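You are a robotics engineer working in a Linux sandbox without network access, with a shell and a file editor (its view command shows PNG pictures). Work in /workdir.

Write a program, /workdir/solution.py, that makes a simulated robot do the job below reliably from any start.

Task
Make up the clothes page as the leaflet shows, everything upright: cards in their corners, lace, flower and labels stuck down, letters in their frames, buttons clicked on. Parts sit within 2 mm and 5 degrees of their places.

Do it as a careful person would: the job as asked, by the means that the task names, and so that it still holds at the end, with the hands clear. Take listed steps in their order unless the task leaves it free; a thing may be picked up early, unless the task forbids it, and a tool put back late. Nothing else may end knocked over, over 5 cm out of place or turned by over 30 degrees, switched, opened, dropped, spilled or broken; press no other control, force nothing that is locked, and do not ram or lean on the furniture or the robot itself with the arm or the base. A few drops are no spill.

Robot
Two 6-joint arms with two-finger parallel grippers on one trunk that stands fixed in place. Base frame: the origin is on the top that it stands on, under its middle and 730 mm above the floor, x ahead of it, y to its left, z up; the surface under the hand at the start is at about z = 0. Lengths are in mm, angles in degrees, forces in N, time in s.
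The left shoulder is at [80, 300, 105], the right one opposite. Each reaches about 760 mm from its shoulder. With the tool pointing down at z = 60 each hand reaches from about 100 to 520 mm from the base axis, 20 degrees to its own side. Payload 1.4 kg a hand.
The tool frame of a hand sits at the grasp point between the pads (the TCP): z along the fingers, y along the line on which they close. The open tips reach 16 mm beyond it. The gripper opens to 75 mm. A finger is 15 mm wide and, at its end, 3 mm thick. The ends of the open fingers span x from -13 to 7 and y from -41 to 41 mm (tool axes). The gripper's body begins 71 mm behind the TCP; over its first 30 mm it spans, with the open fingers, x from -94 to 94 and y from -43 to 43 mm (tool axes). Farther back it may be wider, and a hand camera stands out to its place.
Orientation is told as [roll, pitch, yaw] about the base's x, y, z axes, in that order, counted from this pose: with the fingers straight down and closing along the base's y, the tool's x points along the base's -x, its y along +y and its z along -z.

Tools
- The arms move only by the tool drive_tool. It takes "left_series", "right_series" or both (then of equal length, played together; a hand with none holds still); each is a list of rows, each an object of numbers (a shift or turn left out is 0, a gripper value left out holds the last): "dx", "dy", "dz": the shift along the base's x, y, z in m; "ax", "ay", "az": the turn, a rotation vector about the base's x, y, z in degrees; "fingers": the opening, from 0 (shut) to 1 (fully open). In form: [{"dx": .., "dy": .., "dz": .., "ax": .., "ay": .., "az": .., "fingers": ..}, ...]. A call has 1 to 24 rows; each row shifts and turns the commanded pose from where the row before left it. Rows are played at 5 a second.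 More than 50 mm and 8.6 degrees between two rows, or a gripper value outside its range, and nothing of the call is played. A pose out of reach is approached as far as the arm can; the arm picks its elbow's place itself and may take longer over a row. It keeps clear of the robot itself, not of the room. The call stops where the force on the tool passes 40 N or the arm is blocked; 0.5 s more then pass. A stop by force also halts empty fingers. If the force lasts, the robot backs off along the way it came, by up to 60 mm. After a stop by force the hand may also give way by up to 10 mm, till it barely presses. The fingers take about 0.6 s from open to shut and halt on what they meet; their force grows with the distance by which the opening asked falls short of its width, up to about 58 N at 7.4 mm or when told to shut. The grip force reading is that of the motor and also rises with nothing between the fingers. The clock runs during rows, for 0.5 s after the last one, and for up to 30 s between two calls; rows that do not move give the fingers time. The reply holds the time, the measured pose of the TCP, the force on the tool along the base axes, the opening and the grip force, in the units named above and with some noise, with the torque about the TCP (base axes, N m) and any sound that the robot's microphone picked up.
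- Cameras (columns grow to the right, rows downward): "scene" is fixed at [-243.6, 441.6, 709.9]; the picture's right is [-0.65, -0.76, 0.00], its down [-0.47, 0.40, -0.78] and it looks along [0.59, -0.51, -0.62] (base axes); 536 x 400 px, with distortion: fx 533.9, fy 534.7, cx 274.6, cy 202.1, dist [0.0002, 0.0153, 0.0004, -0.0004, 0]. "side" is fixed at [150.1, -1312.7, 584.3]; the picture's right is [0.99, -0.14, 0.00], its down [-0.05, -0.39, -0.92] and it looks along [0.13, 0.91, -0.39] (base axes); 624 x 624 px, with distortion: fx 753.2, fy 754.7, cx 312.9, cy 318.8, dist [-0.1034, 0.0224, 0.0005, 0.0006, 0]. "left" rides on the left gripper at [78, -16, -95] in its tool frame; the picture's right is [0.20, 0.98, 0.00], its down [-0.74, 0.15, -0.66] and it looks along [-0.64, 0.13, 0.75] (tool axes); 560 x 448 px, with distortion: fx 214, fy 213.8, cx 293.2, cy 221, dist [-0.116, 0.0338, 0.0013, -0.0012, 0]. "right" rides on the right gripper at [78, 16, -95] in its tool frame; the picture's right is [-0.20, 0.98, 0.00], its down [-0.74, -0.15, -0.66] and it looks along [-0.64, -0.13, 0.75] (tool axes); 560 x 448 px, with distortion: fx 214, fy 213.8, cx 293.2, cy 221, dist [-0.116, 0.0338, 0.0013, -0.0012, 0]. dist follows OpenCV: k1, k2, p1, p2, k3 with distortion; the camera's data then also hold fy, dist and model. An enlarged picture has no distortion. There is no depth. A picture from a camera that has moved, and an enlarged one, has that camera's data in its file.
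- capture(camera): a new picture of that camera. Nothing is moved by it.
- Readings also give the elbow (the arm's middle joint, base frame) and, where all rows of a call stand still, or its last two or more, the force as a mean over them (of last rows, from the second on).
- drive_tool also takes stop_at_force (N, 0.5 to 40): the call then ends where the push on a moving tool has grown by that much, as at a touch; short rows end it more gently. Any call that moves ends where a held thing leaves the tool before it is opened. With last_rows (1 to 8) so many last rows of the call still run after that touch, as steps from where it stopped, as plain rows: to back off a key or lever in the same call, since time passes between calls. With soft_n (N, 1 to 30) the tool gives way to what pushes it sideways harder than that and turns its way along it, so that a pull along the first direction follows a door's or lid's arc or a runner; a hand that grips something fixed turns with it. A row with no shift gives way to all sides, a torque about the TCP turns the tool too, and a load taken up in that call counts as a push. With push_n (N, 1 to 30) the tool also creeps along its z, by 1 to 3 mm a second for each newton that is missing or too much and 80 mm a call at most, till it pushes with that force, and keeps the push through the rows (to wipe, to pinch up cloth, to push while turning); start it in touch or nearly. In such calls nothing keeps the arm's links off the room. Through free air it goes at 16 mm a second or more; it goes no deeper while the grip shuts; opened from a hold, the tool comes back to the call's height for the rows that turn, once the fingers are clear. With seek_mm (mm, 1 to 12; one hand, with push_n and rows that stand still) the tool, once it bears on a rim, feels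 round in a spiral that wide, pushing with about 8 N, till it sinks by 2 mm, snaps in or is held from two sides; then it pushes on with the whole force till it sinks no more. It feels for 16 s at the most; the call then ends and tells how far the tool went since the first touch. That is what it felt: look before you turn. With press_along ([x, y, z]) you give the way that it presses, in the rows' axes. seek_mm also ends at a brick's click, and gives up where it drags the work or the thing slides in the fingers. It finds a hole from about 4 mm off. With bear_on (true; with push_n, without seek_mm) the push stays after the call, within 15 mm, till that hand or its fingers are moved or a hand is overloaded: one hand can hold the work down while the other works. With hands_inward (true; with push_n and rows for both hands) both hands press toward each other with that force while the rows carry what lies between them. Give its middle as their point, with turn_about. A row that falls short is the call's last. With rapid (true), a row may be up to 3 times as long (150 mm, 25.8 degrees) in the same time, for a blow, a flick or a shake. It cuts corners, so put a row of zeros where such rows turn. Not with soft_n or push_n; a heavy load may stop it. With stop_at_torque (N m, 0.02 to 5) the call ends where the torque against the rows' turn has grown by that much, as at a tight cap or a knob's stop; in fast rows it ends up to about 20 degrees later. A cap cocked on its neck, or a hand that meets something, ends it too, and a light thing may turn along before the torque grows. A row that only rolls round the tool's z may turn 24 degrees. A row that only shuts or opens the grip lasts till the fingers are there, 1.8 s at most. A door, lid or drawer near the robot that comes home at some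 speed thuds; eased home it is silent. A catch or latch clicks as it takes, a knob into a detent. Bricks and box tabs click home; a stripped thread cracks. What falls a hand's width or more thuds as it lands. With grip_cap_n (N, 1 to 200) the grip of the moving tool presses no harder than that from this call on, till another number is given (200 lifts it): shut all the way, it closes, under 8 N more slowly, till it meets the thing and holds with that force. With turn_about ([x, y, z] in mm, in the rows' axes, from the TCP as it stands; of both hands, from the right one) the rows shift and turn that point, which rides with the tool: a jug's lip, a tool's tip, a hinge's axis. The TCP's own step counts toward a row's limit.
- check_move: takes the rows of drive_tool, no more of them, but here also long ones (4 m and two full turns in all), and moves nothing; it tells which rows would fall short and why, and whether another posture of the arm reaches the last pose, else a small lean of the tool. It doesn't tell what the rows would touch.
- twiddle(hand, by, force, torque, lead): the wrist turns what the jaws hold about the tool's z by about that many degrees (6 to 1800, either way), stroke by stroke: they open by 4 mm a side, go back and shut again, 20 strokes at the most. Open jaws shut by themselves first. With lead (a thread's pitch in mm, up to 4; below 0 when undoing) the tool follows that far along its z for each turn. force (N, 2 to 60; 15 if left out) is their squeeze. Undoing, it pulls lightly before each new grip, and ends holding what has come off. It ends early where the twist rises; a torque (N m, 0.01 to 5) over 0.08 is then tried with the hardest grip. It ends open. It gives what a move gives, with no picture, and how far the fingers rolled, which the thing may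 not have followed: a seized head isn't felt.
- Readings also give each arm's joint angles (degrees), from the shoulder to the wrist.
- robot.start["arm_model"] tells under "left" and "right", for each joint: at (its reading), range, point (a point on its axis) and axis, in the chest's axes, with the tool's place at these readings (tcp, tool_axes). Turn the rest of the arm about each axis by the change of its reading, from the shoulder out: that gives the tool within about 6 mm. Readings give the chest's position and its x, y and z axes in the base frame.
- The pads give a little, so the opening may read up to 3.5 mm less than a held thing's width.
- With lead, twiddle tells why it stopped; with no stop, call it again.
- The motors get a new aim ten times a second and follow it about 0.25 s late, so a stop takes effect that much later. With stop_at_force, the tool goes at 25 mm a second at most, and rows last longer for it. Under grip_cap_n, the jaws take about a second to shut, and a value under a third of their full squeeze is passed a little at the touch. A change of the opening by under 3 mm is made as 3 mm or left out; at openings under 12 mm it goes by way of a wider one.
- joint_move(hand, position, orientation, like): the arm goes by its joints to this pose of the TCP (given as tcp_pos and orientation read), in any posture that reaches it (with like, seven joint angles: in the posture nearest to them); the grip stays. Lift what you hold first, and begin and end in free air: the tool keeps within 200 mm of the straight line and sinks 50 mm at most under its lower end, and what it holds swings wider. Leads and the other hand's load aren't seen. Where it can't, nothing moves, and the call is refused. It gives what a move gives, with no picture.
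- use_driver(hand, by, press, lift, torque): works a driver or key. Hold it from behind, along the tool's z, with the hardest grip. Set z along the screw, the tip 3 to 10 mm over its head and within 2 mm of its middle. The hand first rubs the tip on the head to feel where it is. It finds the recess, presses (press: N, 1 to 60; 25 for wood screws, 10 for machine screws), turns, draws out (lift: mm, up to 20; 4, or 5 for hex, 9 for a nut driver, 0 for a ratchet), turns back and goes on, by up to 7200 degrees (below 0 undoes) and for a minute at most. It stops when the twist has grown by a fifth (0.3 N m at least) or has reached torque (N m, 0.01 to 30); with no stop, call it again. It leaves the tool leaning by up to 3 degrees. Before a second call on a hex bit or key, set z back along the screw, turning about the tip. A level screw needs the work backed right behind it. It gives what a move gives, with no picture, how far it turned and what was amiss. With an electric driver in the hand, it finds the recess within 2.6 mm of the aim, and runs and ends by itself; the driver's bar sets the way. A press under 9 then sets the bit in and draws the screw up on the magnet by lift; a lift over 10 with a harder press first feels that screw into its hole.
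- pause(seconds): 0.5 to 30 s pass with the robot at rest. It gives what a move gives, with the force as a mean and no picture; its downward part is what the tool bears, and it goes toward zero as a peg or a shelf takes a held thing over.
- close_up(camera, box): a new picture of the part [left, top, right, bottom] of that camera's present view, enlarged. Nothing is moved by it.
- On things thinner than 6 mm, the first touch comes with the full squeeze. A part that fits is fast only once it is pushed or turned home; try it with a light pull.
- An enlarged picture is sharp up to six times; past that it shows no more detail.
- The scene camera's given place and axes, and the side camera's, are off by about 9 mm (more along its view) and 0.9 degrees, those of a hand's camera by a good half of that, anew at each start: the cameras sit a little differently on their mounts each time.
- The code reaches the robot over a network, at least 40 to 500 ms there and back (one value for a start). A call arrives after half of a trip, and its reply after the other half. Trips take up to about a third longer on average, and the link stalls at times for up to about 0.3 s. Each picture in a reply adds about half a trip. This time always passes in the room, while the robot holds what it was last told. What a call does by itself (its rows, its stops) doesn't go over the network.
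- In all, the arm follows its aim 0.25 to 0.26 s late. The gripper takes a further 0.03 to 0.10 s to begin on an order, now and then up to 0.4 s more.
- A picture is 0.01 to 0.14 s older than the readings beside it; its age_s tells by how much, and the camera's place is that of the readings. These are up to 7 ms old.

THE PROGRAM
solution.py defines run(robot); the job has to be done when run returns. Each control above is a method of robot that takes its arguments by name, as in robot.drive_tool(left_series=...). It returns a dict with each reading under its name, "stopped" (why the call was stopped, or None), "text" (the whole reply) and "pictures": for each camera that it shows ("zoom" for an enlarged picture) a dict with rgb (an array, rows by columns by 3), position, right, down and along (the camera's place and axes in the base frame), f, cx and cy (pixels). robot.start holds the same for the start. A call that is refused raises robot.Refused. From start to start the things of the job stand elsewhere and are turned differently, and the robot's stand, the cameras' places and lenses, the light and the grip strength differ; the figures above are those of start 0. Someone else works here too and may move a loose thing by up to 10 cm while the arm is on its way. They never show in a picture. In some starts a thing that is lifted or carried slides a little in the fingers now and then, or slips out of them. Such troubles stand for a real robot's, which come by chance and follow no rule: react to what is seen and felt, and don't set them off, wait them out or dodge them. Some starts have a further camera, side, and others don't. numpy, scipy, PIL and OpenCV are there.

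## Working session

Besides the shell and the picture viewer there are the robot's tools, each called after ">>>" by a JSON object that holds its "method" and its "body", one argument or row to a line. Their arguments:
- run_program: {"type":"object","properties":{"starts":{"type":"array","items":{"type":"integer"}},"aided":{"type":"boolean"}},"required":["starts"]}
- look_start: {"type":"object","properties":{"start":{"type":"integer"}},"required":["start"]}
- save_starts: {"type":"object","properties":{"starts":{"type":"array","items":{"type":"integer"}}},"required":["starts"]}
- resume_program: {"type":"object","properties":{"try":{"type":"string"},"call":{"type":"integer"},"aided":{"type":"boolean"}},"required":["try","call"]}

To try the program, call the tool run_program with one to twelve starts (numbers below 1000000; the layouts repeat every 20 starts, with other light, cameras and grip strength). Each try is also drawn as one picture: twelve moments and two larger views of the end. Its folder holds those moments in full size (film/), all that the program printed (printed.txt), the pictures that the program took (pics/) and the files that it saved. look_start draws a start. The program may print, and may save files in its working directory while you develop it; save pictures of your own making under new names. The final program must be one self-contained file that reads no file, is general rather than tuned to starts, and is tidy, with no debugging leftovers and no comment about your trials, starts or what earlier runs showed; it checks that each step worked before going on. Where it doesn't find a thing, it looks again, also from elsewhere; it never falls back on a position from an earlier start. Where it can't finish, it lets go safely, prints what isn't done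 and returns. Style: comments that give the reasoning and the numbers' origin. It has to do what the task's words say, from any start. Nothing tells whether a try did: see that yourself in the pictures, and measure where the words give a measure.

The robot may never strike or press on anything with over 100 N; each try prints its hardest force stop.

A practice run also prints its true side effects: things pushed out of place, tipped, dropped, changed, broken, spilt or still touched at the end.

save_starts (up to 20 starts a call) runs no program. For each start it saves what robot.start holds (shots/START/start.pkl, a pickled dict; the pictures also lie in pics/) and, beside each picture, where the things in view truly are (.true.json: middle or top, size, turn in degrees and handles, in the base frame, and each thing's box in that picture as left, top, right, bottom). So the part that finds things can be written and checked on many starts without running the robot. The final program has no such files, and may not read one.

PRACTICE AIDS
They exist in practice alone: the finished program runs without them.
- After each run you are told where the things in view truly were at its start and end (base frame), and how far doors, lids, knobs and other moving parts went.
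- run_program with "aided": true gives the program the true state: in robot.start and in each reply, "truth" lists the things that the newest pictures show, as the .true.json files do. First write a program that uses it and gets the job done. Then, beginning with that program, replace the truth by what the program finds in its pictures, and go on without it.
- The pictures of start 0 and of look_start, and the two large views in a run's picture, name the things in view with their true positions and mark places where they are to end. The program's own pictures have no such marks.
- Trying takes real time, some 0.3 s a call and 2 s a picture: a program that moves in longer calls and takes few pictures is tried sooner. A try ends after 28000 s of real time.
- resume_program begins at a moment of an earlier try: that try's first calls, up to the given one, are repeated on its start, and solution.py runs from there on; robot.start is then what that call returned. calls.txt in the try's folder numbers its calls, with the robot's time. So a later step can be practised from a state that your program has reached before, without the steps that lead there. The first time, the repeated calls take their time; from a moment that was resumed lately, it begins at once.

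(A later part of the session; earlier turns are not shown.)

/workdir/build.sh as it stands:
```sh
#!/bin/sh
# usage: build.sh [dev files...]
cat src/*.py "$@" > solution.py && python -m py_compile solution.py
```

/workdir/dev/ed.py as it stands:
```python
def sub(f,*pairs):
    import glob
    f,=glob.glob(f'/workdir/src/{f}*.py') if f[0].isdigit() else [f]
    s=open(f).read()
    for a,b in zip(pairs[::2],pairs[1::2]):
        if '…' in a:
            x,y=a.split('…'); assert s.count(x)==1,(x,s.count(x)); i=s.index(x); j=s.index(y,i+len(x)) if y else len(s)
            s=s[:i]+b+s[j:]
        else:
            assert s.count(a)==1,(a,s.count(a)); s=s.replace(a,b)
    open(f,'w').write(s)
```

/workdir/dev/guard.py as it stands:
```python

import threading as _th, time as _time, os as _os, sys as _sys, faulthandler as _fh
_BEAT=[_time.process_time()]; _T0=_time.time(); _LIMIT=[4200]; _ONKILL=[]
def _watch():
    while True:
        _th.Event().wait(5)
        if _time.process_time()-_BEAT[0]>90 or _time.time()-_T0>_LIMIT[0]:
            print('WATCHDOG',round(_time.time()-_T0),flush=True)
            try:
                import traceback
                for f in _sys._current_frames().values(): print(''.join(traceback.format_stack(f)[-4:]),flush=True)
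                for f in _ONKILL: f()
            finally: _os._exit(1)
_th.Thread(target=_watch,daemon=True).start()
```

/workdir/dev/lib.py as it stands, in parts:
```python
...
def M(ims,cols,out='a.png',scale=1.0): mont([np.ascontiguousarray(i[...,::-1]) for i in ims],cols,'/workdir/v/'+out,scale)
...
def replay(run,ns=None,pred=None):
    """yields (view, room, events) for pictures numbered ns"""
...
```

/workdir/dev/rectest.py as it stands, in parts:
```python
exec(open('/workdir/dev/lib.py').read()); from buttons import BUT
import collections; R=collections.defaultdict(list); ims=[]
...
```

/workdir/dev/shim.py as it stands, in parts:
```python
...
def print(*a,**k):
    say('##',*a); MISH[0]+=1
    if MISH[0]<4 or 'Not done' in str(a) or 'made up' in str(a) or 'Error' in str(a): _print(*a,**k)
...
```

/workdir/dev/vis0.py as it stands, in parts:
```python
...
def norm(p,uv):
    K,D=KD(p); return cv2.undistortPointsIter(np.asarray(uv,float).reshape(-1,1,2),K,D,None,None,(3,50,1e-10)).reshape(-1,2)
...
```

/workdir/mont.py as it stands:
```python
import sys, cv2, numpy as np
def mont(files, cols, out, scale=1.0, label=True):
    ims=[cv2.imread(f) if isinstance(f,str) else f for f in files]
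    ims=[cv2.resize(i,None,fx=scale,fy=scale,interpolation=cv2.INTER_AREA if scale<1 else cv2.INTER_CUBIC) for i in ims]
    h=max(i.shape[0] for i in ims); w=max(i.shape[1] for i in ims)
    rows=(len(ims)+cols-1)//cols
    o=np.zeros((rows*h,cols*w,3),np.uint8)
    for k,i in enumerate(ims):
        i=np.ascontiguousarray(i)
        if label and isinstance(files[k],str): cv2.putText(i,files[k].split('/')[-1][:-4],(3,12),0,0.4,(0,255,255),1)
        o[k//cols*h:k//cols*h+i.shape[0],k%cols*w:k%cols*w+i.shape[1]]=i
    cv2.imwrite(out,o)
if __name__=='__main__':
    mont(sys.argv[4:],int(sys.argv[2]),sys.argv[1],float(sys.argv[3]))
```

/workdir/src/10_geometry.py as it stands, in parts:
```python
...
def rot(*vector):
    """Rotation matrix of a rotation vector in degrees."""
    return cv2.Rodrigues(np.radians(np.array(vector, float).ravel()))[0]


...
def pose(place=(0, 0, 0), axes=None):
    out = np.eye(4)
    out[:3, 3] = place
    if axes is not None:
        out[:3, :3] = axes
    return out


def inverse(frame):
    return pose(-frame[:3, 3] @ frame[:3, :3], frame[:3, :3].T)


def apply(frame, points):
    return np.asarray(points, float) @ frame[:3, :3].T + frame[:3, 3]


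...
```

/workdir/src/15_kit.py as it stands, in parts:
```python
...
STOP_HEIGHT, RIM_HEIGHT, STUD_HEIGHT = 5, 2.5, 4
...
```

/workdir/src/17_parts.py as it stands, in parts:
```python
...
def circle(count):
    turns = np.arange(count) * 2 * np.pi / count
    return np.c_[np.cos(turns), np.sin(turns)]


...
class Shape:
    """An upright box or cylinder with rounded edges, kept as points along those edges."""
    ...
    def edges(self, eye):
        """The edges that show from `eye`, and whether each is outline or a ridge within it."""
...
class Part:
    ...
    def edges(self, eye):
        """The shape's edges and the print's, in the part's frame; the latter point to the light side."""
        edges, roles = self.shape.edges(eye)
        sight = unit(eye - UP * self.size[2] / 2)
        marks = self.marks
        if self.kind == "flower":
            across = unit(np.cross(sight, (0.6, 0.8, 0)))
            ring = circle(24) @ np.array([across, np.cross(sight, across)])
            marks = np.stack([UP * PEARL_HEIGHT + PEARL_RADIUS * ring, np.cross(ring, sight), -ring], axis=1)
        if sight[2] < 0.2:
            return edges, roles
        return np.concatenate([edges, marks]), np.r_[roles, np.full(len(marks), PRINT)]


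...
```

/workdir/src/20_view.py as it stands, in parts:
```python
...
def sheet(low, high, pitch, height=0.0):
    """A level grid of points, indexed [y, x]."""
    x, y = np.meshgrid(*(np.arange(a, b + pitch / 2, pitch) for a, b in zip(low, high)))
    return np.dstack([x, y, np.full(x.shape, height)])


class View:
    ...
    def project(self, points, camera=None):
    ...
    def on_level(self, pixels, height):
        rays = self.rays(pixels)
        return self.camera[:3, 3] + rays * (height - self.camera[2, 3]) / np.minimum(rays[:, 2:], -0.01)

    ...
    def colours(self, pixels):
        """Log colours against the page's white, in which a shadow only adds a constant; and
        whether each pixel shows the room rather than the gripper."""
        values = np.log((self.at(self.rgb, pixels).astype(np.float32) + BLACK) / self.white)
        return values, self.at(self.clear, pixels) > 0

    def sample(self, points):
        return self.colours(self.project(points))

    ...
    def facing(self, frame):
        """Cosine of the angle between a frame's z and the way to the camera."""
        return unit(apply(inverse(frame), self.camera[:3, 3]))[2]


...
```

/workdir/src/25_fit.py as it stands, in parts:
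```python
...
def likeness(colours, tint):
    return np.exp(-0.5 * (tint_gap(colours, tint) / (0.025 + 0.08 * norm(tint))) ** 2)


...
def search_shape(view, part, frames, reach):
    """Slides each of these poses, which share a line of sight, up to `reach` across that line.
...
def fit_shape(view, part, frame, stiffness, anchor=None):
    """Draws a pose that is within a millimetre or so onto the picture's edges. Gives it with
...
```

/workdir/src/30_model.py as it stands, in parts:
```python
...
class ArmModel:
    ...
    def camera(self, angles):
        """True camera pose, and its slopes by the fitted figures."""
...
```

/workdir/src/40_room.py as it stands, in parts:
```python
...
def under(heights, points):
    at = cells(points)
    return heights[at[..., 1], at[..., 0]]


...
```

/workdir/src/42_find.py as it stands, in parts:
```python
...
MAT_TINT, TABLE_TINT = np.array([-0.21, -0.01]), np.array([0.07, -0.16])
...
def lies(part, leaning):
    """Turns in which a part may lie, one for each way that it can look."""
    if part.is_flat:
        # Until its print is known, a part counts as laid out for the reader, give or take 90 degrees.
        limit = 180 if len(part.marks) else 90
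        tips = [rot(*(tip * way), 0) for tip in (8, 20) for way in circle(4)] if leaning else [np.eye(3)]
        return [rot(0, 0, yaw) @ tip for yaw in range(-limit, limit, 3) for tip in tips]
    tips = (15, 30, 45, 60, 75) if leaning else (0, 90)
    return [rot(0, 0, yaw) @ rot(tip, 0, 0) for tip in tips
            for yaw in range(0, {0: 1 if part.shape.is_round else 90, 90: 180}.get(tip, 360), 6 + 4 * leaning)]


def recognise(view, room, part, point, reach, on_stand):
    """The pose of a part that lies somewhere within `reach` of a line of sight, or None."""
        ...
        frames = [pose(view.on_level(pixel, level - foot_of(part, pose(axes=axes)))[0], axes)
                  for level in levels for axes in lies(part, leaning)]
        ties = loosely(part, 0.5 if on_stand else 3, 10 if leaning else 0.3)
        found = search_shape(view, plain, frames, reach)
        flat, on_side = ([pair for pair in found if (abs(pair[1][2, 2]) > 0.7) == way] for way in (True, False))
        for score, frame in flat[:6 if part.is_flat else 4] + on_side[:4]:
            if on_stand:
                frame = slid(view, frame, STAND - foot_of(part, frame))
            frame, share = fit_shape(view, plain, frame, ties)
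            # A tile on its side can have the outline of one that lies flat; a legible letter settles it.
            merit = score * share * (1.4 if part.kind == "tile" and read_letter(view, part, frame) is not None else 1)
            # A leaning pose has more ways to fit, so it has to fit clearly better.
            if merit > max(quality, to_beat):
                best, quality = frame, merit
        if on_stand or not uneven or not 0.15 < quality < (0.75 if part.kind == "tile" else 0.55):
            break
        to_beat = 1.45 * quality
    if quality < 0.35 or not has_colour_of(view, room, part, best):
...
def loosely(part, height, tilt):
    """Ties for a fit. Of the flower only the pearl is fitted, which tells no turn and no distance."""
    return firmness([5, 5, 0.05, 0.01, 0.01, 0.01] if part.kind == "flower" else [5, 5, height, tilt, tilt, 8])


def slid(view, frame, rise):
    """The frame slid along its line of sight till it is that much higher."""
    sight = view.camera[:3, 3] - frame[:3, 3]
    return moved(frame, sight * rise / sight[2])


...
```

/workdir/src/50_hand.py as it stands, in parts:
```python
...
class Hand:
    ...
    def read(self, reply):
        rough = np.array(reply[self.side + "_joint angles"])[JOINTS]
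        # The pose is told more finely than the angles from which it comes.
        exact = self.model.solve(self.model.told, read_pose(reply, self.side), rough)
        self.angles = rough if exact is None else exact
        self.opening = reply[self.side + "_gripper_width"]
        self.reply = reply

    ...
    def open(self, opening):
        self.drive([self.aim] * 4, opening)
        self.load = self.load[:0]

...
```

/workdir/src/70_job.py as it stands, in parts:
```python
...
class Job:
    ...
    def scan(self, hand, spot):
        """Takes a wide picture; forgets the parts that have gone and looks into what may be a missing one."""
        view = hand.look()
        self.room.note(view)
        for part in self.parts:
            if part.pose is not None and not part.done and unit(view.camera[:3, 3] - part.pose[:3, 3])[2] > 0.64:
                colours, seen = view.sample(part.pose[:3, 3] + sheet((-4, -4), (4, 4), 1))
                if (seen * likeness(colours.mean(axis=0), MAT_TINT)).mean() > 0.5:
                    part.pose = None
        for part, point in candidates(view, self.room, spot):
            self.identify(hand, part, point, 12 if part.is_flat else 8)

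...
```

View /workdir/v/a.png

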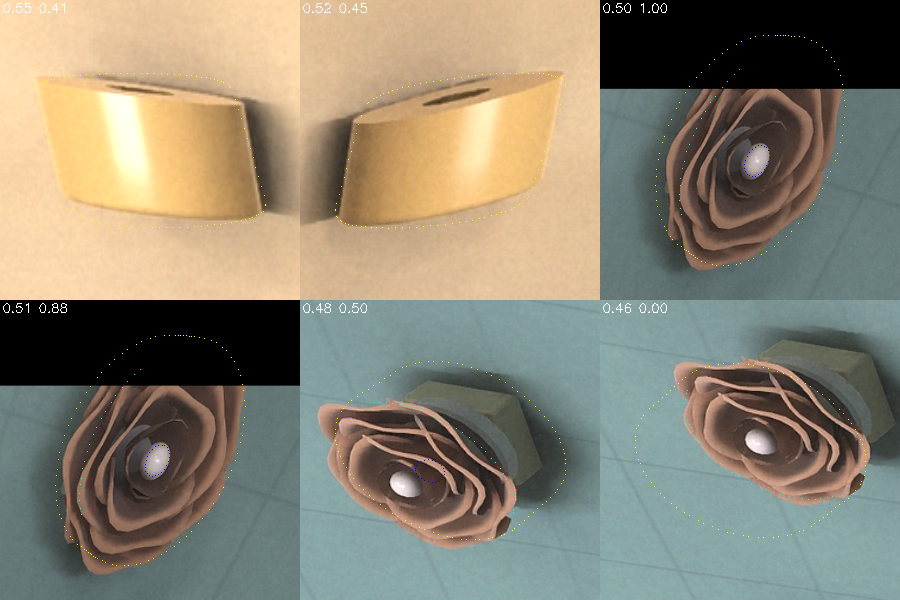

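```bash
cd /workdir && cat > /tmp/b2.py <<'E'
exec(open('/workdir/dev/lib.py').read())
ims=[]
def draw2(v,part,F,txt,size=440):
    i=v.rgb.copy(); p,r=part.edges(apply(inverse(F),v.camera[:3,3])); px=v.project(apply(F,p[:,0]))
    c=(px.max(0)+px.min(0))/2; h=(px.max(0)-px.min(0)).max()*.65; k=size/2/h
    i=cv2.warpAffine(i,np.array([[k,0,size/2-k*c[0]],[0,k,size/2-k*c[1]]]),(size,size))
    for q,b in zip((px-c)*k+size/2,r): cv2.circle(i,np.int32(np.round(q)),1,((255,0,0),(0,0,255),(0,0,255))[b],-1)
    cv2.putText(i,txt,(2,12),0,.42,(0,0,0),1); return i
for v,room,ev in replay('012_start36',[70,101]):
    part=v.part; res=[]
    for d in (15,16,17):
      for t in (7,8,9,10):
        for r in (0.01,0.8):
            part.shape=Shape((d,d,t),r,True); part.size=part.shape.size
            best=max((fit_shape(v,part,pose((-20+dx,-168.5,-22+d/2),rot(0,0,y)@rot(90,0,0)),loosely(part,.3,.3))[::-1] for y in range(-20,21,5) for dx in (-1.5,0,1.5)),key=lambda x:x[0])
            res.append((best[0],d,t,r,best[1]))
    res.sort(key=lambda x:-x[0])
    for s,d,t,r,F in res[:4]: print(round(s,2),d,t,r,F[:3,3],F[:3,2])
    s,d,t,r,F=res[0]; part.shape=Shape((d,d,t),r,True); ims.append(draw2(v,part,F,f'{s:.2f} {d} {t} {r}')); print(v.camera[:3,3],v.bars,v.dots)
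M(ims,2)
E
python /tmp/b2.py; grep -h -i -A12 '"button' shots/*/pics/*.true.json | head -40 | tr -d ' \n' | cut -c1-600
```

```text
0.87 17 8 0.01 [ -20.65 -169.42  -13.51] [ 0.06 -1.   -0.  ]
0.86 16 8 0.01 [ -19.71 -169.09  -14.03] [ 0.02 -1.   -0.  ]
0.86 16 8 0.8 [ -19.74 -168.97  -14.01] [ 0.01 -1.   -0.  ]
0.85 16 7 0.01 [ -19.82 -168.59  -14.01] [ 0.06 -1.   -0.  ]
[-129.62 -222.04  205.32] 0 0
0.97 16 8 0.01 [ -19.5  -169.1   -14.03] [ 0.11 -0.99 -0.  ]
0.92 16 8 0.8 [ -19.54 -169.03  -14.01] [ 0.14 -0.99 -0.  ]
0.84 16 7 0.01 [ -19.52 -168.75  -14.  ] [ 0.12 -0.99 -0.  ]
0.8 17 7 0.01 [ -18.32 -168.94  -13.48] [ 0.06 -1.   -0.  ]
[ 128.68 -221.11  206.38] 0 0
```

View /workdir/v/a.png

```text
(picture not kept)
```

```bash
cd /workdir && cat > /tmp/b3.py <<'E'
exec(open('/workdir/dev/lib.py').read())
exec(open('/tmp/b2.py').read().split('\n',2)[2].split('for v,room')[0])
ims=[]; D=[]
for s in (20,22,24,25,26,36):
  for v,room,ev in replay(f'012_start{s}',pred=lambda c,ev:any(e['kind']=='rec' and e['part'].startswith('button') and e['out'] is not None for e in ev)):
    F=ev[-1]['out']; D.append((abs(v.facing(F)),s,v.n,draw2(v,v.part,F,f'{s} {v.n} {F[:3,3].round()}',300)))
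D.sort(key=lambda d:d[0]); print([(round(d[0],2),*d[1:3]) for d in D])
M([d[3] for d in D[:12]],4)
E
python /tmp/b3.py
```

```text
[(np.float64(0.0), 20, 69), (np.float64(0.02), 20, 68), (np.float64(0.09), 24, 92), (np.float64(0.7), 26, 95), (np.float64(0.73), 25, 102), (np.float64(0.74), 36, 102), (np.float64(0.77), 24, 109), (np.float64(0.78), 20, 94), (np.float64(0.82), 25, 108), (np.float64(0.82), 26, 89), (np.float64(0.82), 22, 97), (np.float64(0.83), 25, 100), (np.float64(0.88), 24, 106), (np.float64(0.88), 25, 101), (np.float64(0.89), 22, 103), (np.float64(0.9), 36, 96), (np.float64(0.91), 26, 88), (np.float64(0.92), 22, 91), (np.float64(0.94), 26, 94), (np.float64(0.97), 36, 111), (np.float64(0.97), 22, 104), (np.float64(0.97), 24, 107), (np.float64(0.98), 20, 95)]
```

View /workdir/v/a.png

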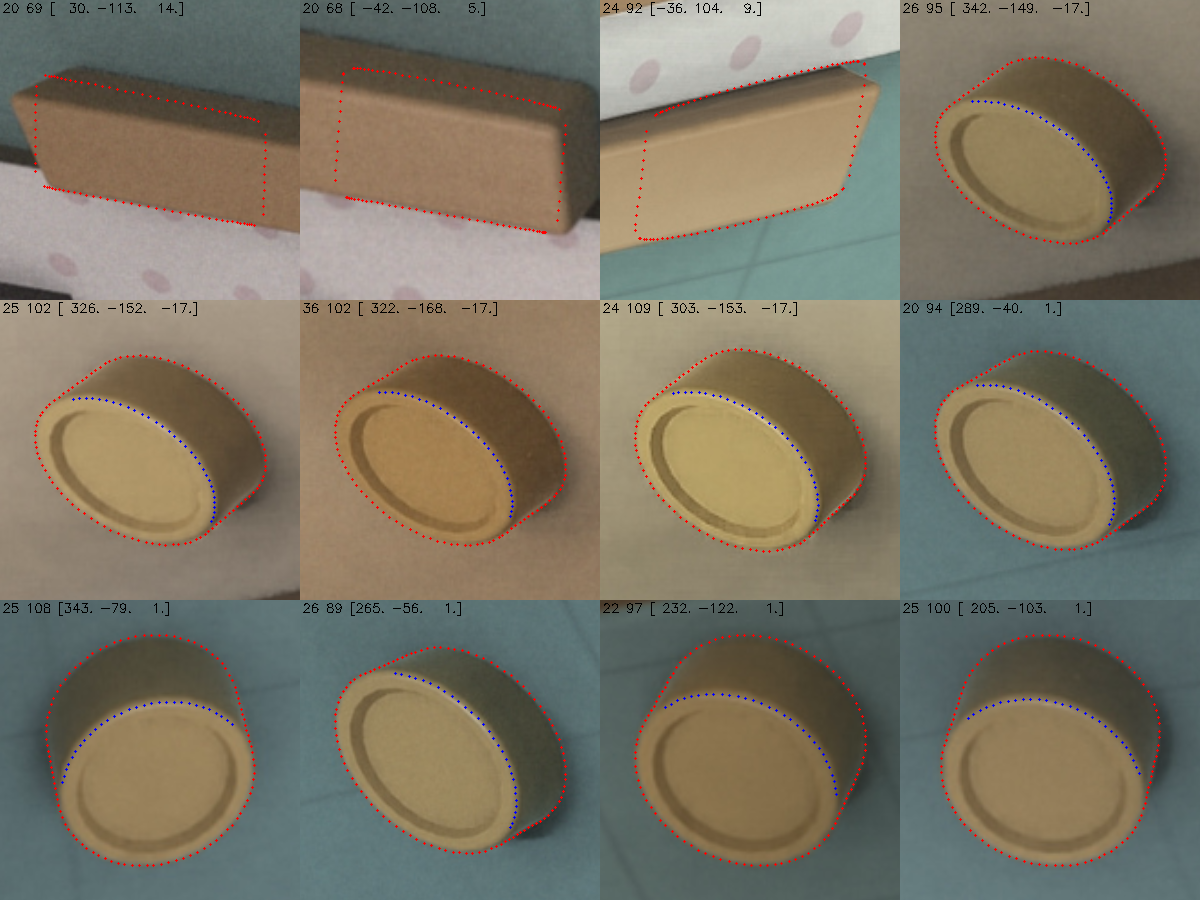

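```bash
cd /workdir && cat > /tmp/b4.py <<'E'
exec(open('/workdir/dev/lib.py').read())
exec(open('/tmp/b2.py').read().split('\n',2)[2].split('for v,room')[0])
ims=[]
for v,room,ev in replay('012_start36',[70,101]):
    part=v.part; res=[]
    for d in (15.5,16):
      for t in (8,9,9.5,10):
        for r in (0.01,0.8):
            part.shape=Shape((d,d,t),r,True); part.size=part.shape.size
            best=max((fit_shape(v,part,pose((-19.6,-168.5+dy,-22+d/2),rot(0,0,y)@rot(90+tt,0,0)),loosely(part,.3,5))[::-1] for y in range(-10,21,5) for dy in (-1,0,1) for tt in (-6,0,6,12)),key=lambda x:x[0])
            res.append((best[0],d,t,r,best[1]))
    res.sort(key=lambda x:-x[0])
    for s,d,t,r,F in res[:7]: print(round(s,2),d,t,r,F[:3,3],F[:3,2])
    s,d,t,r,F=[x for x in res if x[2]==10 and x[1]==16][0]; part.shape=Shape((d,d,t),r,True); ims.append(draw2(v,part,F,f'{s:.2f} {d} {t} {r}')); print(v.camera[:3,3],v.bars,v.dots)
M(ims,2)
E
python /tmp/b4.py; ./lg 012_start36 0 200 | grep -i button
```

```text
0.98 15.5 9 0.8 [ -19.65 -168.56  -14.24] [ 0.1  -0.98 -0.16]
0.97 16 8 0.01 [ -19.71 -168.95  -14.01] [ 0.03 -1.   -0.06]
0.96 16 9 0.8 [ -19.71 -168.94  -14.02] [ 0.06 -0.99 -0.11]
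0.95 16 9.5 0.8 [ -19.73 -168.93  -14.03] [ 0.09 -0.99 -0.15]
0.93 15.5 9.5 0.8 [ -19.69 -168.95  -14.24] [ 0.09 -0.99 -0.13]
0.93 16 8 0.8 [ -19.75 -168.91  -13.99] [ 0.03 -1.   -0.03]
0.91 16 10 0.8 [ -19.75 -169.11  -14.03] [ 0.11 -0.98 -0.15]
[-129.62 -222.04  205.32] 0 0
1.0 16 9.5 0.8 [ -19.54 -169.04  -14.03] [ 0.05 -0.99 -0.13]
0.99 16 8 0.01 [ -19.53 -169.08  -14.01] [ 0.12 -0.99 -0.04]
0.99 16 9 0.8 [ -19.53 -169.04  -14.02] [ 0.08 -0.99 -0.09]
0.97 15.5 9.5 0.01 [ -19.61 -169.07  -14.25] [ 0.04 -0.99 -0.12]
0.97 15.5 9 0.01 [ -19.76 -168.98  -14.24] [ 0.07 -0.99 -0.11]
0.97 16 10 0.8 [ -19.5  -169.1   -14.04] [ 0.02 -0.99 -0.15]
0.97 15.5 9 0.8 [ -19.69 -169.    -14.21] [ 0.09 -0.99 -0.08]
[ 128.68 -221.11  206.38] 0 0
 59 id button 1 [43 110 0] 8 -> None False d0 b0
 70 id button 1 [-26 -171 0] 8 -> None False d0 b0
 71 id button 1 [-41 -106.5 0] 8 -> None False d31 b0
 96 id button 1 [226.5 -109 0] 8 -> [224.4 -108 1 0 0 4.9] True d0 b0
 101 id button 2 [-12 -171 0] 8 -> None False d0 b0
 102 id button 2 [310.5 -171 0] 8 -> [322.1 -168.2 -17 0 0 2.5] True d0 b0
 103 id button 3 [-43.5 -106.5 0] 8 -> None False d30 b0
 111 id button 3 [381.5 -30 0] 8 -> [380.8 -30.3 1 0 0 -5.4] True d0 b0
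 118 missing ['letter H', 'button 4']
```

View /workdir/v/a.png

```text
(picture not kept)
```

```bash
cd /workdir && cat > /tmp/e.py <<'E'
exec(open('/workdir/dev/ed.py').read())
sub('42','''    tips = (15, 30, 45, 60, 75) if leaning else (0, 90)
''','''    # A button on its side may rest on its rim, some degrees off level.
    tips = (15, 30, 45, 60, 75) if leaning else {"flower": (0,), "tile": (0, 90), "button": (0, 83, 90)}[part.kind]
''','''            frame, share = fit_shape(view, plain, frame, ties)
''','''            # The page's wooden stops have a button's colour and width.
            if part.kind == "button" and under(room.floor, slid(view, frame, 3 - frame[2, 3])[:3, 3]) == STOP_HEIGHT:
                continue
            frame, share = fit_shape(view, plain, frame, ties)
''')
sub('17','ring = circle(24) @','ring = circle(120) @')
sub('70','''                if (seen * likeness(colours.mean(axis=0), MAT_TINT)).mean() > 0.5:
''','''                if seen.all() and likeness(colours.mean(axis=0), MAT_TINT) > 0.5 and colours.std(axis=0).max() < 0.1:
''')
E
python /tmp/e.py
cat > /tmp/b5.py <<'E'
exec(open('/workdir/dev/lib.py').read())
for s in (20,22,24,25,26,36):
  for v,room,ev in replay(f'012_start{s}',pred=lambda c,ev:any(e['kind']=='rec' and e['part'][:4] in('butt','flow') for e in ev)):
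    for e in ev:
      if e['kind']=='rec':
        F=recognise(v,room,v.part,*e['args']); o=e['out']
        if v.part.kind=='flower' or (F is None)!=(o is None) or (F is not None and norm(F-o)>.1): print(s,v.n,e['part'],None if o is None else o[:3,3],'->',None if F is None else (F[:3,3],F[:3,2]))
for v,room,ev in replay('012_start36',range(104,118),pred=lambda c,ev:not ev):
    p=room.parts[13]
    if p.pose is not None:
        c,s=v.sample(p.pose[:3,3]+sheet((-4,-4),(4,4),1).reshape(-1,3)); c2,s2=v.sample(p.pose[:3,3]+(0,25,0)+sheet((-4,-4),(4,4),1).reshape(-1,3)); print(v.n,s.all(),likeness(c.mean(0),MAT_TINT),c.std(0),c2.std(0))
E
python /tmp/b5.py
```

```text
20 64 flower [-194.58  -79.31   11.  ] -> (array([-194.59,  -79.31,   11.  ]), array([-0.,  0.,  1.]))
20 68 button 1 [ -41.69 -107.53    5.43] -> None
20 69 button 2 [  29.81 -112.93   14.43] -> None
22 58 flower None -> None
22 58 flower None -> None
22 68 flower None -> None
22 68 flower None -> None
22 97 button 2 [ 232.43 -122.34    1.  ] -> (array([ 232.41, -122.32,    0.99]), array([ 0., -0.,  1.]))
24 64 flower [-194.58  -79.24   11.  ] -> (array([-194.58,  -79.25,   11.  ]), array([-0.,  0.,  1.]))
24 92 button 1 [-35.69 104.08   9.16] -> None
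25 61 flower [-194.69  -79.23   11.  ] -> (array([-194.69,  -79.24,   11.  ]), array([-0.,  0.,  1.]))
26 59 flower [-194.54  -79.27   11.  ] -> (array([-194.53,  -79.28,   11.  ]), array([-0.,  0.,  1.]))
36 57 flower None -> None
36 57 flower None -> None
36 66 flower [-194.6   -79.22   11.  ] -> (array([-194.61,  -79.21,   11.  ]), array([-0.,  0.,  1.]))
36 70 button 1 None -> (array([ -20.03, -169.16,  -13.45]), array([-0.14,  0.98,  0.13]))
36 101 button 2 None -> (array([ -19.13, -169.22,  -13.45]), array([-0.01,  0.99,  0.12]))
36 102 button 2 [ 322.12 -168.23  -17.  ] -> (array([ 322.13, -168.22,  -17.  ]), array([ 0., -0.,  1.]))
105 True 1.1322681055989566e-07 [0.42 0.29 0.3 ] [0.03 0.02 0.02]
106 True 3.391386126322632e-06 [0.38 0.29 0.29] [0.04 0.02 0.01]
108 True 0.11720718530330541 [0.46 0.25 0.25] [0.02 0.01 0.02]
109 True 0.2930908851304391 [0.37 0.22 0.22] [0.02 0.02 0.02]
114 False 0.5770052280981757 [1.61 1.7  1.66] [0.02 0.02 0.02]
115 True 0.9599336338790587 [0.4 0.2 0.2] [0.02 0.01 0.02]
```

```bash
cd /workdir && cat > /tmp/e.py <<'E'
exec(open('/workdir/dev/ed.py').read())
sub('70','sheet((-4, -4), (4, 4), 1))','sheet((-4, -4), (4, 4), 1).reshape(-1, 3))','12 if part.is_flat else 8','8 if part.tumbles else 14')
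E
python /tmp/e.py; cat > /tmp/b6.py <<'E'
exec(open('/workdir/dev/lib.py').read())
for v,room,ev in replay('012_start22',[68]):
    a=ev[0]['args']; print(a,recognise(v,room,v.part,a[0],14,True))
E
python /tmp/b6.py; ./build.sh dev/guard.py dev/shim.py
```

```text
(array([-188.5,  -69. ,    0. ]), 8, True) None
```

```bash
cd /workdir && cat > /tmp/b6.py <<'E'
exec(open('/workdir/dev/lib.py').read())
for v,room,ev in replay('012_start22',[68]):
    p=v.part; F=pose(v.on_level(v.project(ev[0]['args'][0]),11)[0]); print(F[:3,3],v.camera[:3,3])
    for r in (8,14): s,G=search_shape(v,p,[F],r)[0]; print(s,G[:3,3],fit_shape(v,p,slid(v,G,11-G[2,3]),loosely(p,.5,.3))[1])
    T=pose((-194.6,-79.2,11)); s,G=search_shape(v,p,[T],1)[0]; print('true',s,G[:3,3],fit_shape(v,p,T,loosely(p,.5,.3)))
E
python /tmp/b6.py
```

```text
[-197.65  -77.08   11.  ] [-357.58 -218.43  203.35]
0.48184090275918284 [-194.69  -79.49   11.69] 0.6583333333333333
0.48184090275918284 [-194.69  -79.49   11.69] 0.6583333333333333
true 0.5110917130136877 [-194.6  -79.2   11. ] (array([[   1.  ,    0.  ,   -0.  , -194.82],
       [  -0.  ,    1.  ,    0.  ,  -79.17],
       [   0.  ,   -0.  ,    1.  ,   11.  ],
       [   0.  ,    0.  ,    0.  ,    1.  ]]), np.float64(0.6666666666666666))
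```

>>> {"method": "run_program", "body": {
  "starts": [25,20,22,26,36,24],
  "aided": true
}}

```text
start 25: the program ran to its end; ended at 2044 s after 1133 calls; force stops 0; side effects: none; picture: runs/013_start25/film.png
truly, at the start (base frame, mm): outfit card middle [453.0, 185.0, 28.0], turned -90.0 degrees; floral card middle [353.0, 310.0, 28.0], turned -90.0 degrees; style card middle [353.0, 185.0, 28.0], turned -90.0 degrees; brands card middle [453.0, 310.0, 28.0], turned -90.0 degrees; lace trim middle [258.0, 290.0, 27.0], turned -90.0 degrees; peach flower middle [258.0, 175.0, 33.0], turned -90.0 degrees; clothing label middle [338.0, -280.0, 28.0], turned -90.0 degrees; clothing label middle [338.0, -365.0, 28.0], turned -90.0 degrees; clothing label middle [338.0, -195.0, 28.0], turned -90.0 degrees; letter tile middle [505.0, -250.0, 24.0], turned 127.0 degrees; letter tile middle [488.0, -343.0, 24.0], turned -94.0 degrees; letter tile middle [411.0, -388.0, 24.0], turned 109.0 degrees; letter tile middle [369.0, -198.0, 24.0], turned -146.0 degrees; letter tile middle [437.0, -266.0, 24.0], turned -100.0 degrees; letter tile middle [408.0, -197.0, 24.0], turned -106.0 degrees; letter tile middle [451.0, -403.0, 24.0], turned -150.0 degrees
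truly, at the end (base frame, mm): outfit card middle [364.0, 38.0, 25.0], turned -90.0 degrees; floral card middle [363.0, -48.0, 25.0], turned -90.0 degrees; style card middle [283.0, 38.0, 25.0], turned -90.0 degrees; brands card middle [283.0, -48.0, 25.0], turned -90.0 degrees; lace trim middle [245.0, 287.0, 24.0], turned -90.0 degrees; peach flower middle [258.0, 175.0, 33.0], turned -90.0 degrees; clothing label middle [338.0, -280.0, 28.0], turned -90.0 degrees; clothing label middle [338.0, -365.0, 28.0], turned -90.0 degrees; clothing label middle [338.0, -195.0, 28.0], turned -90.0 degrees; letter tile middle [418.0, 56.0, 28.0], turned -90.0 degrees; letter tile middle [151.0, 0.0, 9.0], turned -73.0 degrees; letter tile middle [418.0, 5.0, 28.0], turned -90.0 degrees; letter tile middle [418.0, -20.0, 28.0], turned -90.0 degrees; letter tile middle [417.0, -45.0, 28.0], turned -90.0 degrees; letter tile middle [417.0, -70.0, 28.0], turned -90.0 degrees; letter tile middle [418.0, -95.0, 28.0], turned -90.0 degrees
outfit card: it sits so in the fingers that they would touch down first
outfit card: it sits so in the fingers that they would touch down first
lace: it can't be lined up with its place
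Not done: lace, flower, grey label, red label, black label, letter L, button 3
ion.py", line 1239, in travel
    raise Mishap(f"the {self.side} arm fell short of its goal")
<run_path>.Mishap: the right arm fell short of its goal

calls 1133 cpu 89 wall 1809 MB 284

start 20: the program ran to its end; ended at 1559 s after 900 calls; force stops 0; side effects: none; picture: runs/013_start20/film.png
truly, at the start (base frame, mm): outfit card middle [453.0, 135.0, 28.0], turned -90.0 degrees; floral card middle [353.0, 260.0, 28.0], turned -90.0 degrees; style card middle [353.0, 135.0, 28.0], turned -90.0 degrees; brands card middle [453.0, 260.0, 28.0], turned -90.0 degrees; lace trim middle [258.0, 240.0, 27.0], turned -90.0 degrees; peach flower middle [258.0, 125.0, 33.0], turned -90.0 degrees; clothing label middle [338.0, -330.0, 28.0], turned -90.0 degrees; clothing label middle [338.0, -415.0, 28.0], turned -90.0 degrees; clothing label middle [338.0, -245.0, 28.0], turned -90.0 degrees; letter tile middle [461.0, -291.0, 24.0], turned 74.0 degrees; letter tile middle [425.0, -382.0, 24.0], turned -59.0 degrees; letter tile middle [327.0, -458.0, 24.0], turned 11.0 degrees; letter tile middle [490.0, -32.0, 24.0], turned -87.0 degrees; letter tile middle [482.0, -505.0, 6.0], turned -175.0 degrees; letter tile middle [466.0, -212.0, 24.0], turned -100.0 degrees; letter tile middle [557.0, -300.0, 9.0], turned 71.0 degrees
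truly, at the end (base frame, mm): outfit card middle [363.0, -13.0, 25.0], turned -90.0 degrees; floral card middle [363.0, -99.0, 25.0], turned -90.0 degrees; style card middle [283.0, -13.0, 25.0], turned -90.0 degrees; brands card middle [283.0, -100.0, 25.0], turned -90.0 degrees; lace trim middle [258.0, 240.0, 27.0], turned -90.0 degrees; peach flower middle [258.0, 125.0, 33.0], turned -90.0 degrees; clothing label middle [300.0, -91.0, 30.0], turned -90.0 degrees; clothing label middle [283.0, -91.0, 30.0], turned -90.0 degrees; clothing label middle [266.0, -91.0, 30.0], turned -90.0 degrees; letter tile middle [418.0, 5.0, 28.0], turned -90.0 degrees; letter tile middle [417.0, -20.0, 28.0], turned -89.0 degrees; letter tile middle [417.0, -46.0, 28.0], turned -90.0 degrees; letter tile middle [417.0, -70.0, 28.0], turned -90.0 degrees; letter tile middle [417.0, -96.0, 28.0], turned -90.0 degrees; letter tile middle [417.0, -121.0, 28.0], turned -90.0 degrees; letter tile middle [418.0, -145.0, 28.0], turned -90.0 degrees
outfit card: it sits so in the fingers that they would touch down first
grey label: it sits so in the fingers that they would touch down first
grey label: it sits so in the fingers that they would touch down first
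Not done: lace, flower
calls 900 cpu 61 wall 1538 MB 284

start 22: the program ran to its end; ended at 1502 s after 853 calls; force stops 0; side effects: none; picture: runs/013_start22/film.png
truly, at the start (base frame, mm): outfit card middle [453.0, 185.0, 28.0], turned -90.0 degrees; floral card middle [353.0, 310.0, 28.0], turned -90.0 degrees; style card middle [353.0, 185.0, 28.0], turned -90.0 degrees; brands card middle [453.0, 310.0, 28.0], turned -90.0 degrees; lace trim middle [258.0, 290.0, 27.0], turned -90.0 degrees; peach flower middle [258.0, 175.0, 33.0], turned -90.0 degrees; clothing label middle [338.0, -280.0, 28.0], turned -90.0 degrees; clothing label middle [338.0, -365.0, 28.0], turned -90.0 degrees; clothing label middle [338.0, -195.0, 28.0], turned -90.0 degrees; letter tile middle [525.0, -270.0, 9.0], turned -121.0 degrees; letter tile middle [297.0, -425.0, 9.0], turned -102.0 degrees; letter tile middle [480.0, -359.0, 24.0], turned -42.0 degrees; letter tile middle [377.0, -199.0, 24.0], turned -113.0 degrees; letter tile middle [499.0, -398.0, 24.0], turned 13.0 degrees; letter tile middle [494.0, -148.0, 24.0], turned -104.0 degrees; letter tile middle [460.0, -268.0, 24.0], turned 86.0 degrees
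truly, at the end (base frame, mm): outfit card middle [363.0, 37.0, 25.0], turned -90.0 degrees; floral card middle [364.0, -49.0, 25.0], turned -90.0 degrees; style card middle [283.0, 37.0, 25.0], turned -90.0 degrees; brands card middle [283.0, -50.0, 25.0], turned -90.0 degrees; lace trim middle [258.0, 290.0, 27.0], turned -90.0 degrees; peach flower middle [258.0, 175.0, 33.0], turned -90.0 degrees; clothing label middle [338.0, -280.0, 28.0], turned -90.0 degrees; clothing label middle [338.0, -365.0, 28.0], turned -90.0 degrees; clothing label middle [338.0, -195.0, 28.0], turned -90.0 degrees; letter tile middle [418.0, 54.0, 28.0], turned -90.0 degrees; letter tile middle [418.0, 30.0, 28.0], turned -90.0 degrees; letter tile middle [417.0, 5.0, 28.0], turned -90.0 degrees; letter tile middle [418.0, -21.0, 28.0], turned -90.0 degrees; letter tile middle [418.0, -45.0, 28.0], turned -90.0 degrees; letter tile middle [418.0, -71.0, 28.0], turned -90.0 degrees; letter tile middle [417.0, -95.0, 28.0], turned -90.0 degrees
outfit card: it sits so in the fingers that they would touch down first
style card: it sits so in the fingers that they would touch down first
black label: it is not where it was seen
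Not done: lace, flower, grey label, red label, black label, button 4
ion.py", line 1239, in travel
    raise Mishap(f"the {self.side} arm fell short of its goal")
<run_path>.Mishap: the right arm fell short of its goal

calls 853 cpu 82 wall 1398 MB 291

start 26: the program ran to its end; ended at 2870 s after 1301 calls; force stops 0; side effects: none; picture: runs/013_start26/film.png
truly, at the start (base frame, mm): outfit card middle [453.0, 135.0, 28.0], turned -90.0 degrees; floral card middle [353.0, 260.0, 28.0], turned -90.0 degrees; style card middle [353.0, 135.0, 28.0], turned -90.0 degrees; brands card middle [453.0, 260.0, 28.0], turned -90.0 degrees; lace trim middle [258.0, 240.0, 27.0], turned -90.0 degrees; peach flower middle [258.0, 125.0, 33.0], turned -90.0 degrees; clothing label middle [338.0, -330.0, 28.0], turned -90.0 degrees; clothing label middle [338.0, -415.0, 28.0], turned -90.0 degrees; clothing label middle [338.0, -245.0, 28.0], turned -90.0 degrees; letter tile middle [451.0, -526.0, 6.0], turned -159.0 degrees; letter tile middle [429.0, -396.0, 24.0], turned 146.0 degrees; letter tile middle [484.0, -473.0, 10.0], turned 119.0 degrees; letter tile middle [484.0, 48.0, 24.0], turned -136.0 degrees; letter tile middle [478.0, -381.0, 24.0], turned 32.0 degrees; letter tile middle [494.0, -189.0, 24.0], turned 109.0 degrees; letter tile middle [402.0, -350.0, 24.0], turned -18.0 degrees
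truly, at the end (base frame, mm): outfit card middle [363.0, -12.0, 25.0], turned -90.0 degrees; floral card middle [364.0, -99.0, 25.0], turned -90.0 degrees; style card middle [283.0, -12.0, 25.0], turned -90.0 degrees; brands card middle [283.0, -99.0, 25.0], turned -90.0 degrees; lace trim middle [258.0, 240.0, 27.0], turned -90.0 degrees; peach flower middle [258.0, 125.0, 33.0], turned -90.0 degrees; clothing label middle [300.0, -90.0, 30.0], turned -90.0 degrees; clothing label middle [282.0, -90.0, 30.0], turned -90.0 degrees; clothing label middle [267.0, -91.0, 30.0], turned -90.0 degrees; letter tile middle [449.0, -506.0, 6.0], turned -163.0 degrees; letter tile middle [427.0, -397.0, 24.0], turned 144.0 degrees; letter tile middle [484.0, -474.0, 6.0], turned 116.0 degrees; letter tile middle [418.0, -70.0, 28.0], turned -90.0 degrees; letter tile middle [473.0, -384.0, 27.0], turned 42.0 degrees; letter tile middle [497.0, -188.0, 27.0], turned 107.0 degrees; letter tile middle [402.0, -350.0, 24.0], turned -18.0 degrees
outfit card: it sits so in the fingers that they would touch down first
outfit card: it sits so in the fingers that they would touch down first
black label: it can't be lined up with its place
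 if N[0]>MAXCALLS[0]: raise RuntimeError('too many calls')
                         ^^^^^^^^^^^^^^^^^^^^^^^^^^^^^^^^^^^^
RuntimeError: too many calls

calls 1301 cpu 88 wall 2329 MB 297

start 36: the program ran to its end; ended at 1626 s after 945 calls; force stops 0; side effects: none; picture: runs/013_start36/film.png
truly, at the start (base frame, mm): outfit card middle [453.0, 185.0, 28.0], turned -90.0 degrees; floral card middle [353.0, 310.0, 28.0], turned -90.0 degrees; style card middle [353.0, 185.0, 28.0], turned -90.0 degrees; brands card middle [453.0, 310.0, 28.0], turned -90.0 degrees; lace trim middle [258.0, 290.0, 27.0], turned -90.0 degrees; peach flower middle [258.0, 175.0, 33.0], turned -90.0 degrees; clothing label middle [338.0, -280.0, 28.0], turned -90.0 degrees; clothing label middle [338.0, -365.0, 28.0], turned -90.0 degrees; clothing label middle [338.0, -195.0, 28.0], turned -90.0 degrees; letter tile middle [447.0, -430.0, 9.0], turned 169.0 degrees; letter tile middle [520.0, -418.0, 6.0], turned -147.0 degrees; letter tile middle [450.0, -285.0, 24.0], turned 128.0 degrees; letter tile middle [467.0, -26.0, 24.0], turned 10.0 degrees; letter tile middle [394.0, -305.0, 24.0], turned -145.0 degrees; letter tile middle [373.0, -200.0, 24.0], turned -78.0 degrees; letter tile middle [429.0, -452.0, 6.0], turned 72.0 degrees
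truly, at the end (base frame, mm): outfit card middle [364.0, 38.0, 25.0], turned -90.0 degrees; floral card middle [364.0, -49.0, 25.0], turned -90.0 degrees; style card middle [283.0, 38.0, 25.0], turned -90.0 degrees; brands card middle [283.0, -48.0, 25.0], turned -90.0 degrees; lace trim middle [364.0, -49.0, 29.0], turned -90.0 degrees; peach flower middle [365.0, -31.0, 39.0], turned -90.0 degrees; clothing label middle [338.0, -280.0, 28.0], turned -90.0 degrees; clothing label middle [338.0, -365.0, 28.0], turned -90.0 degrees; clothing label middle [338.0, -195.0, 28.0], turned -90.0 degrees; letter tile middle [158.0, 42.0, 9.0], turned 23.0 degrees; letter tile middle [418.0, 31.0, 28.0], turned -90.0 degrees; letter tile middle [417.0, 5.0, 28.0], turned -90.0 degrees; letter tile middle [418.0, -20.0, 28.0], turned -90.0 degrees; letter tile middle [418.0, -45.0, 28.0], turned -90.0 degrees; letter tile middle [418.0, -70.0, 28.0], turned -90.0 degrees; letter tile middle [418.0, -95.0, 28.0], turned -90.0 degrees
letter C: it is not where it was seen
letter C: the left hand does not get to its place
letter C: the left hand does not get to its place
Not done: grey label, red label, black label, letter C, button 1, button 2, button 3, button 4
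tion.py", line 1239, in travel
    raise Mishap(f"the {self.side} arm fell short of its goal")
<run_path>.Mishap: the left arm fell short of its goal

calls 945 cpu 79 wall 1433 MB 294

start 24: the program ran to its end; ended at 1284 s after 721 calls; force stops 0; side effects: none; picture: runs/013_start24/film.png
truly, at the start (base frame, mm): outfit card middle [453.0, 135.0, 28.0], turned -90.0 degrees; floral card middle [353.0, 260.0, 28.0], turned -90.0 degrees; style card middle [353.0, 135.0, 28.0], turned -90.0 degrees; brands card middle [453.0, 260.0, 28.0], turned -90.0 degrees; lace trim middle [258.0, 240.0, 27.0], turned -90.0 degrees; peach flower middle [258.0, 125.0, 33.0], turned -90.0 degrees; clothing label middle [338.0, -330.0, 28.0], turned -90.0 degrees; clothing label middle [338.0, -415.0, 28.0], turned -90.0 degrees; clothing label middle [338.0, -245.0, 28.0], turned -90.0 degrees; letter tile middle [390.0, -440.0, 24.0], turned -88.0 degrees; letter tile middle [493.0, -295.0, 24.0], turned 120.0 degrees; letter tile middle [468.0, -446.0, 24.0], turned 12.0 degrees; letter tile middle [496.0, 25.0, 24.0], turned 121.0 degrees; letter tile middle [442.0, -412.0, 24.0], turned 74.0 degrees; letter tile middle [478.0, -191.0, 24.0], turned -75.0 degrees; letter tile middle [524.0, -368.0, 6.0], turned -90.0 degrees
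truly, at the end (base frame, mm): outfit card middle [363.0, -13.0, 25.0], turned -90.0 degrees; floral card middle [363.0, -99.0, 25.0], turned -90.0 degrees; style card middle [283.0, -13.0, 25.0], turned -90.0 degrees; brands card middle [283.0, -99.0, 25.0], turned -90.0 degrees; lace trim middle [258.0, 240.0, 27.0], turned -90.0 degrees; peach flower middle [258.0, 125.0, 33.0], turned -90.0 degrees; clothing label middle [338.0, -330.0, 28.0], turned -90.0 degrees; clothing label middle [338.0, -415.0, 28.0], turned -90.0 degrees; clothing label middle [338.0, -245.0, 28.0], turned -90.0 degrees; letter tile middle [418.0, 5.0, 28.0], turned -90.0 degrees; letter tile middle [418.0, -21.0, 28.0], turned -90.0 degrees; letter tile middle [417.0, -46.0, 28.0], turned -90.0 degrees; letter tile middle [417.0, -71.0, 28.0], turned -90.0 degrees; letter tile middle [417.0, -96.0, 28.0], turned -90.0 degrees; letter tile middle [417.0, -121.0, 28.0], turned -90.0 degrees; letter tile middle [417.0, -146.0, 28.0], turned -90.0 degrees
brands card: the left hand does not get to its place
letter S: it does not go in
button 2: the right arm fell short of its goal
Not done: lace, flower, grey label, red label, black label, button 2, button 3, button 4
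ion.py", line 1239, in travel
    raise Mishap(f"the {self.side} arm fell short of its goal")
<run_path>.Mishap: the right arm fell short of its goal

calls 721 cpu 49 wall 1135 MB 285
```

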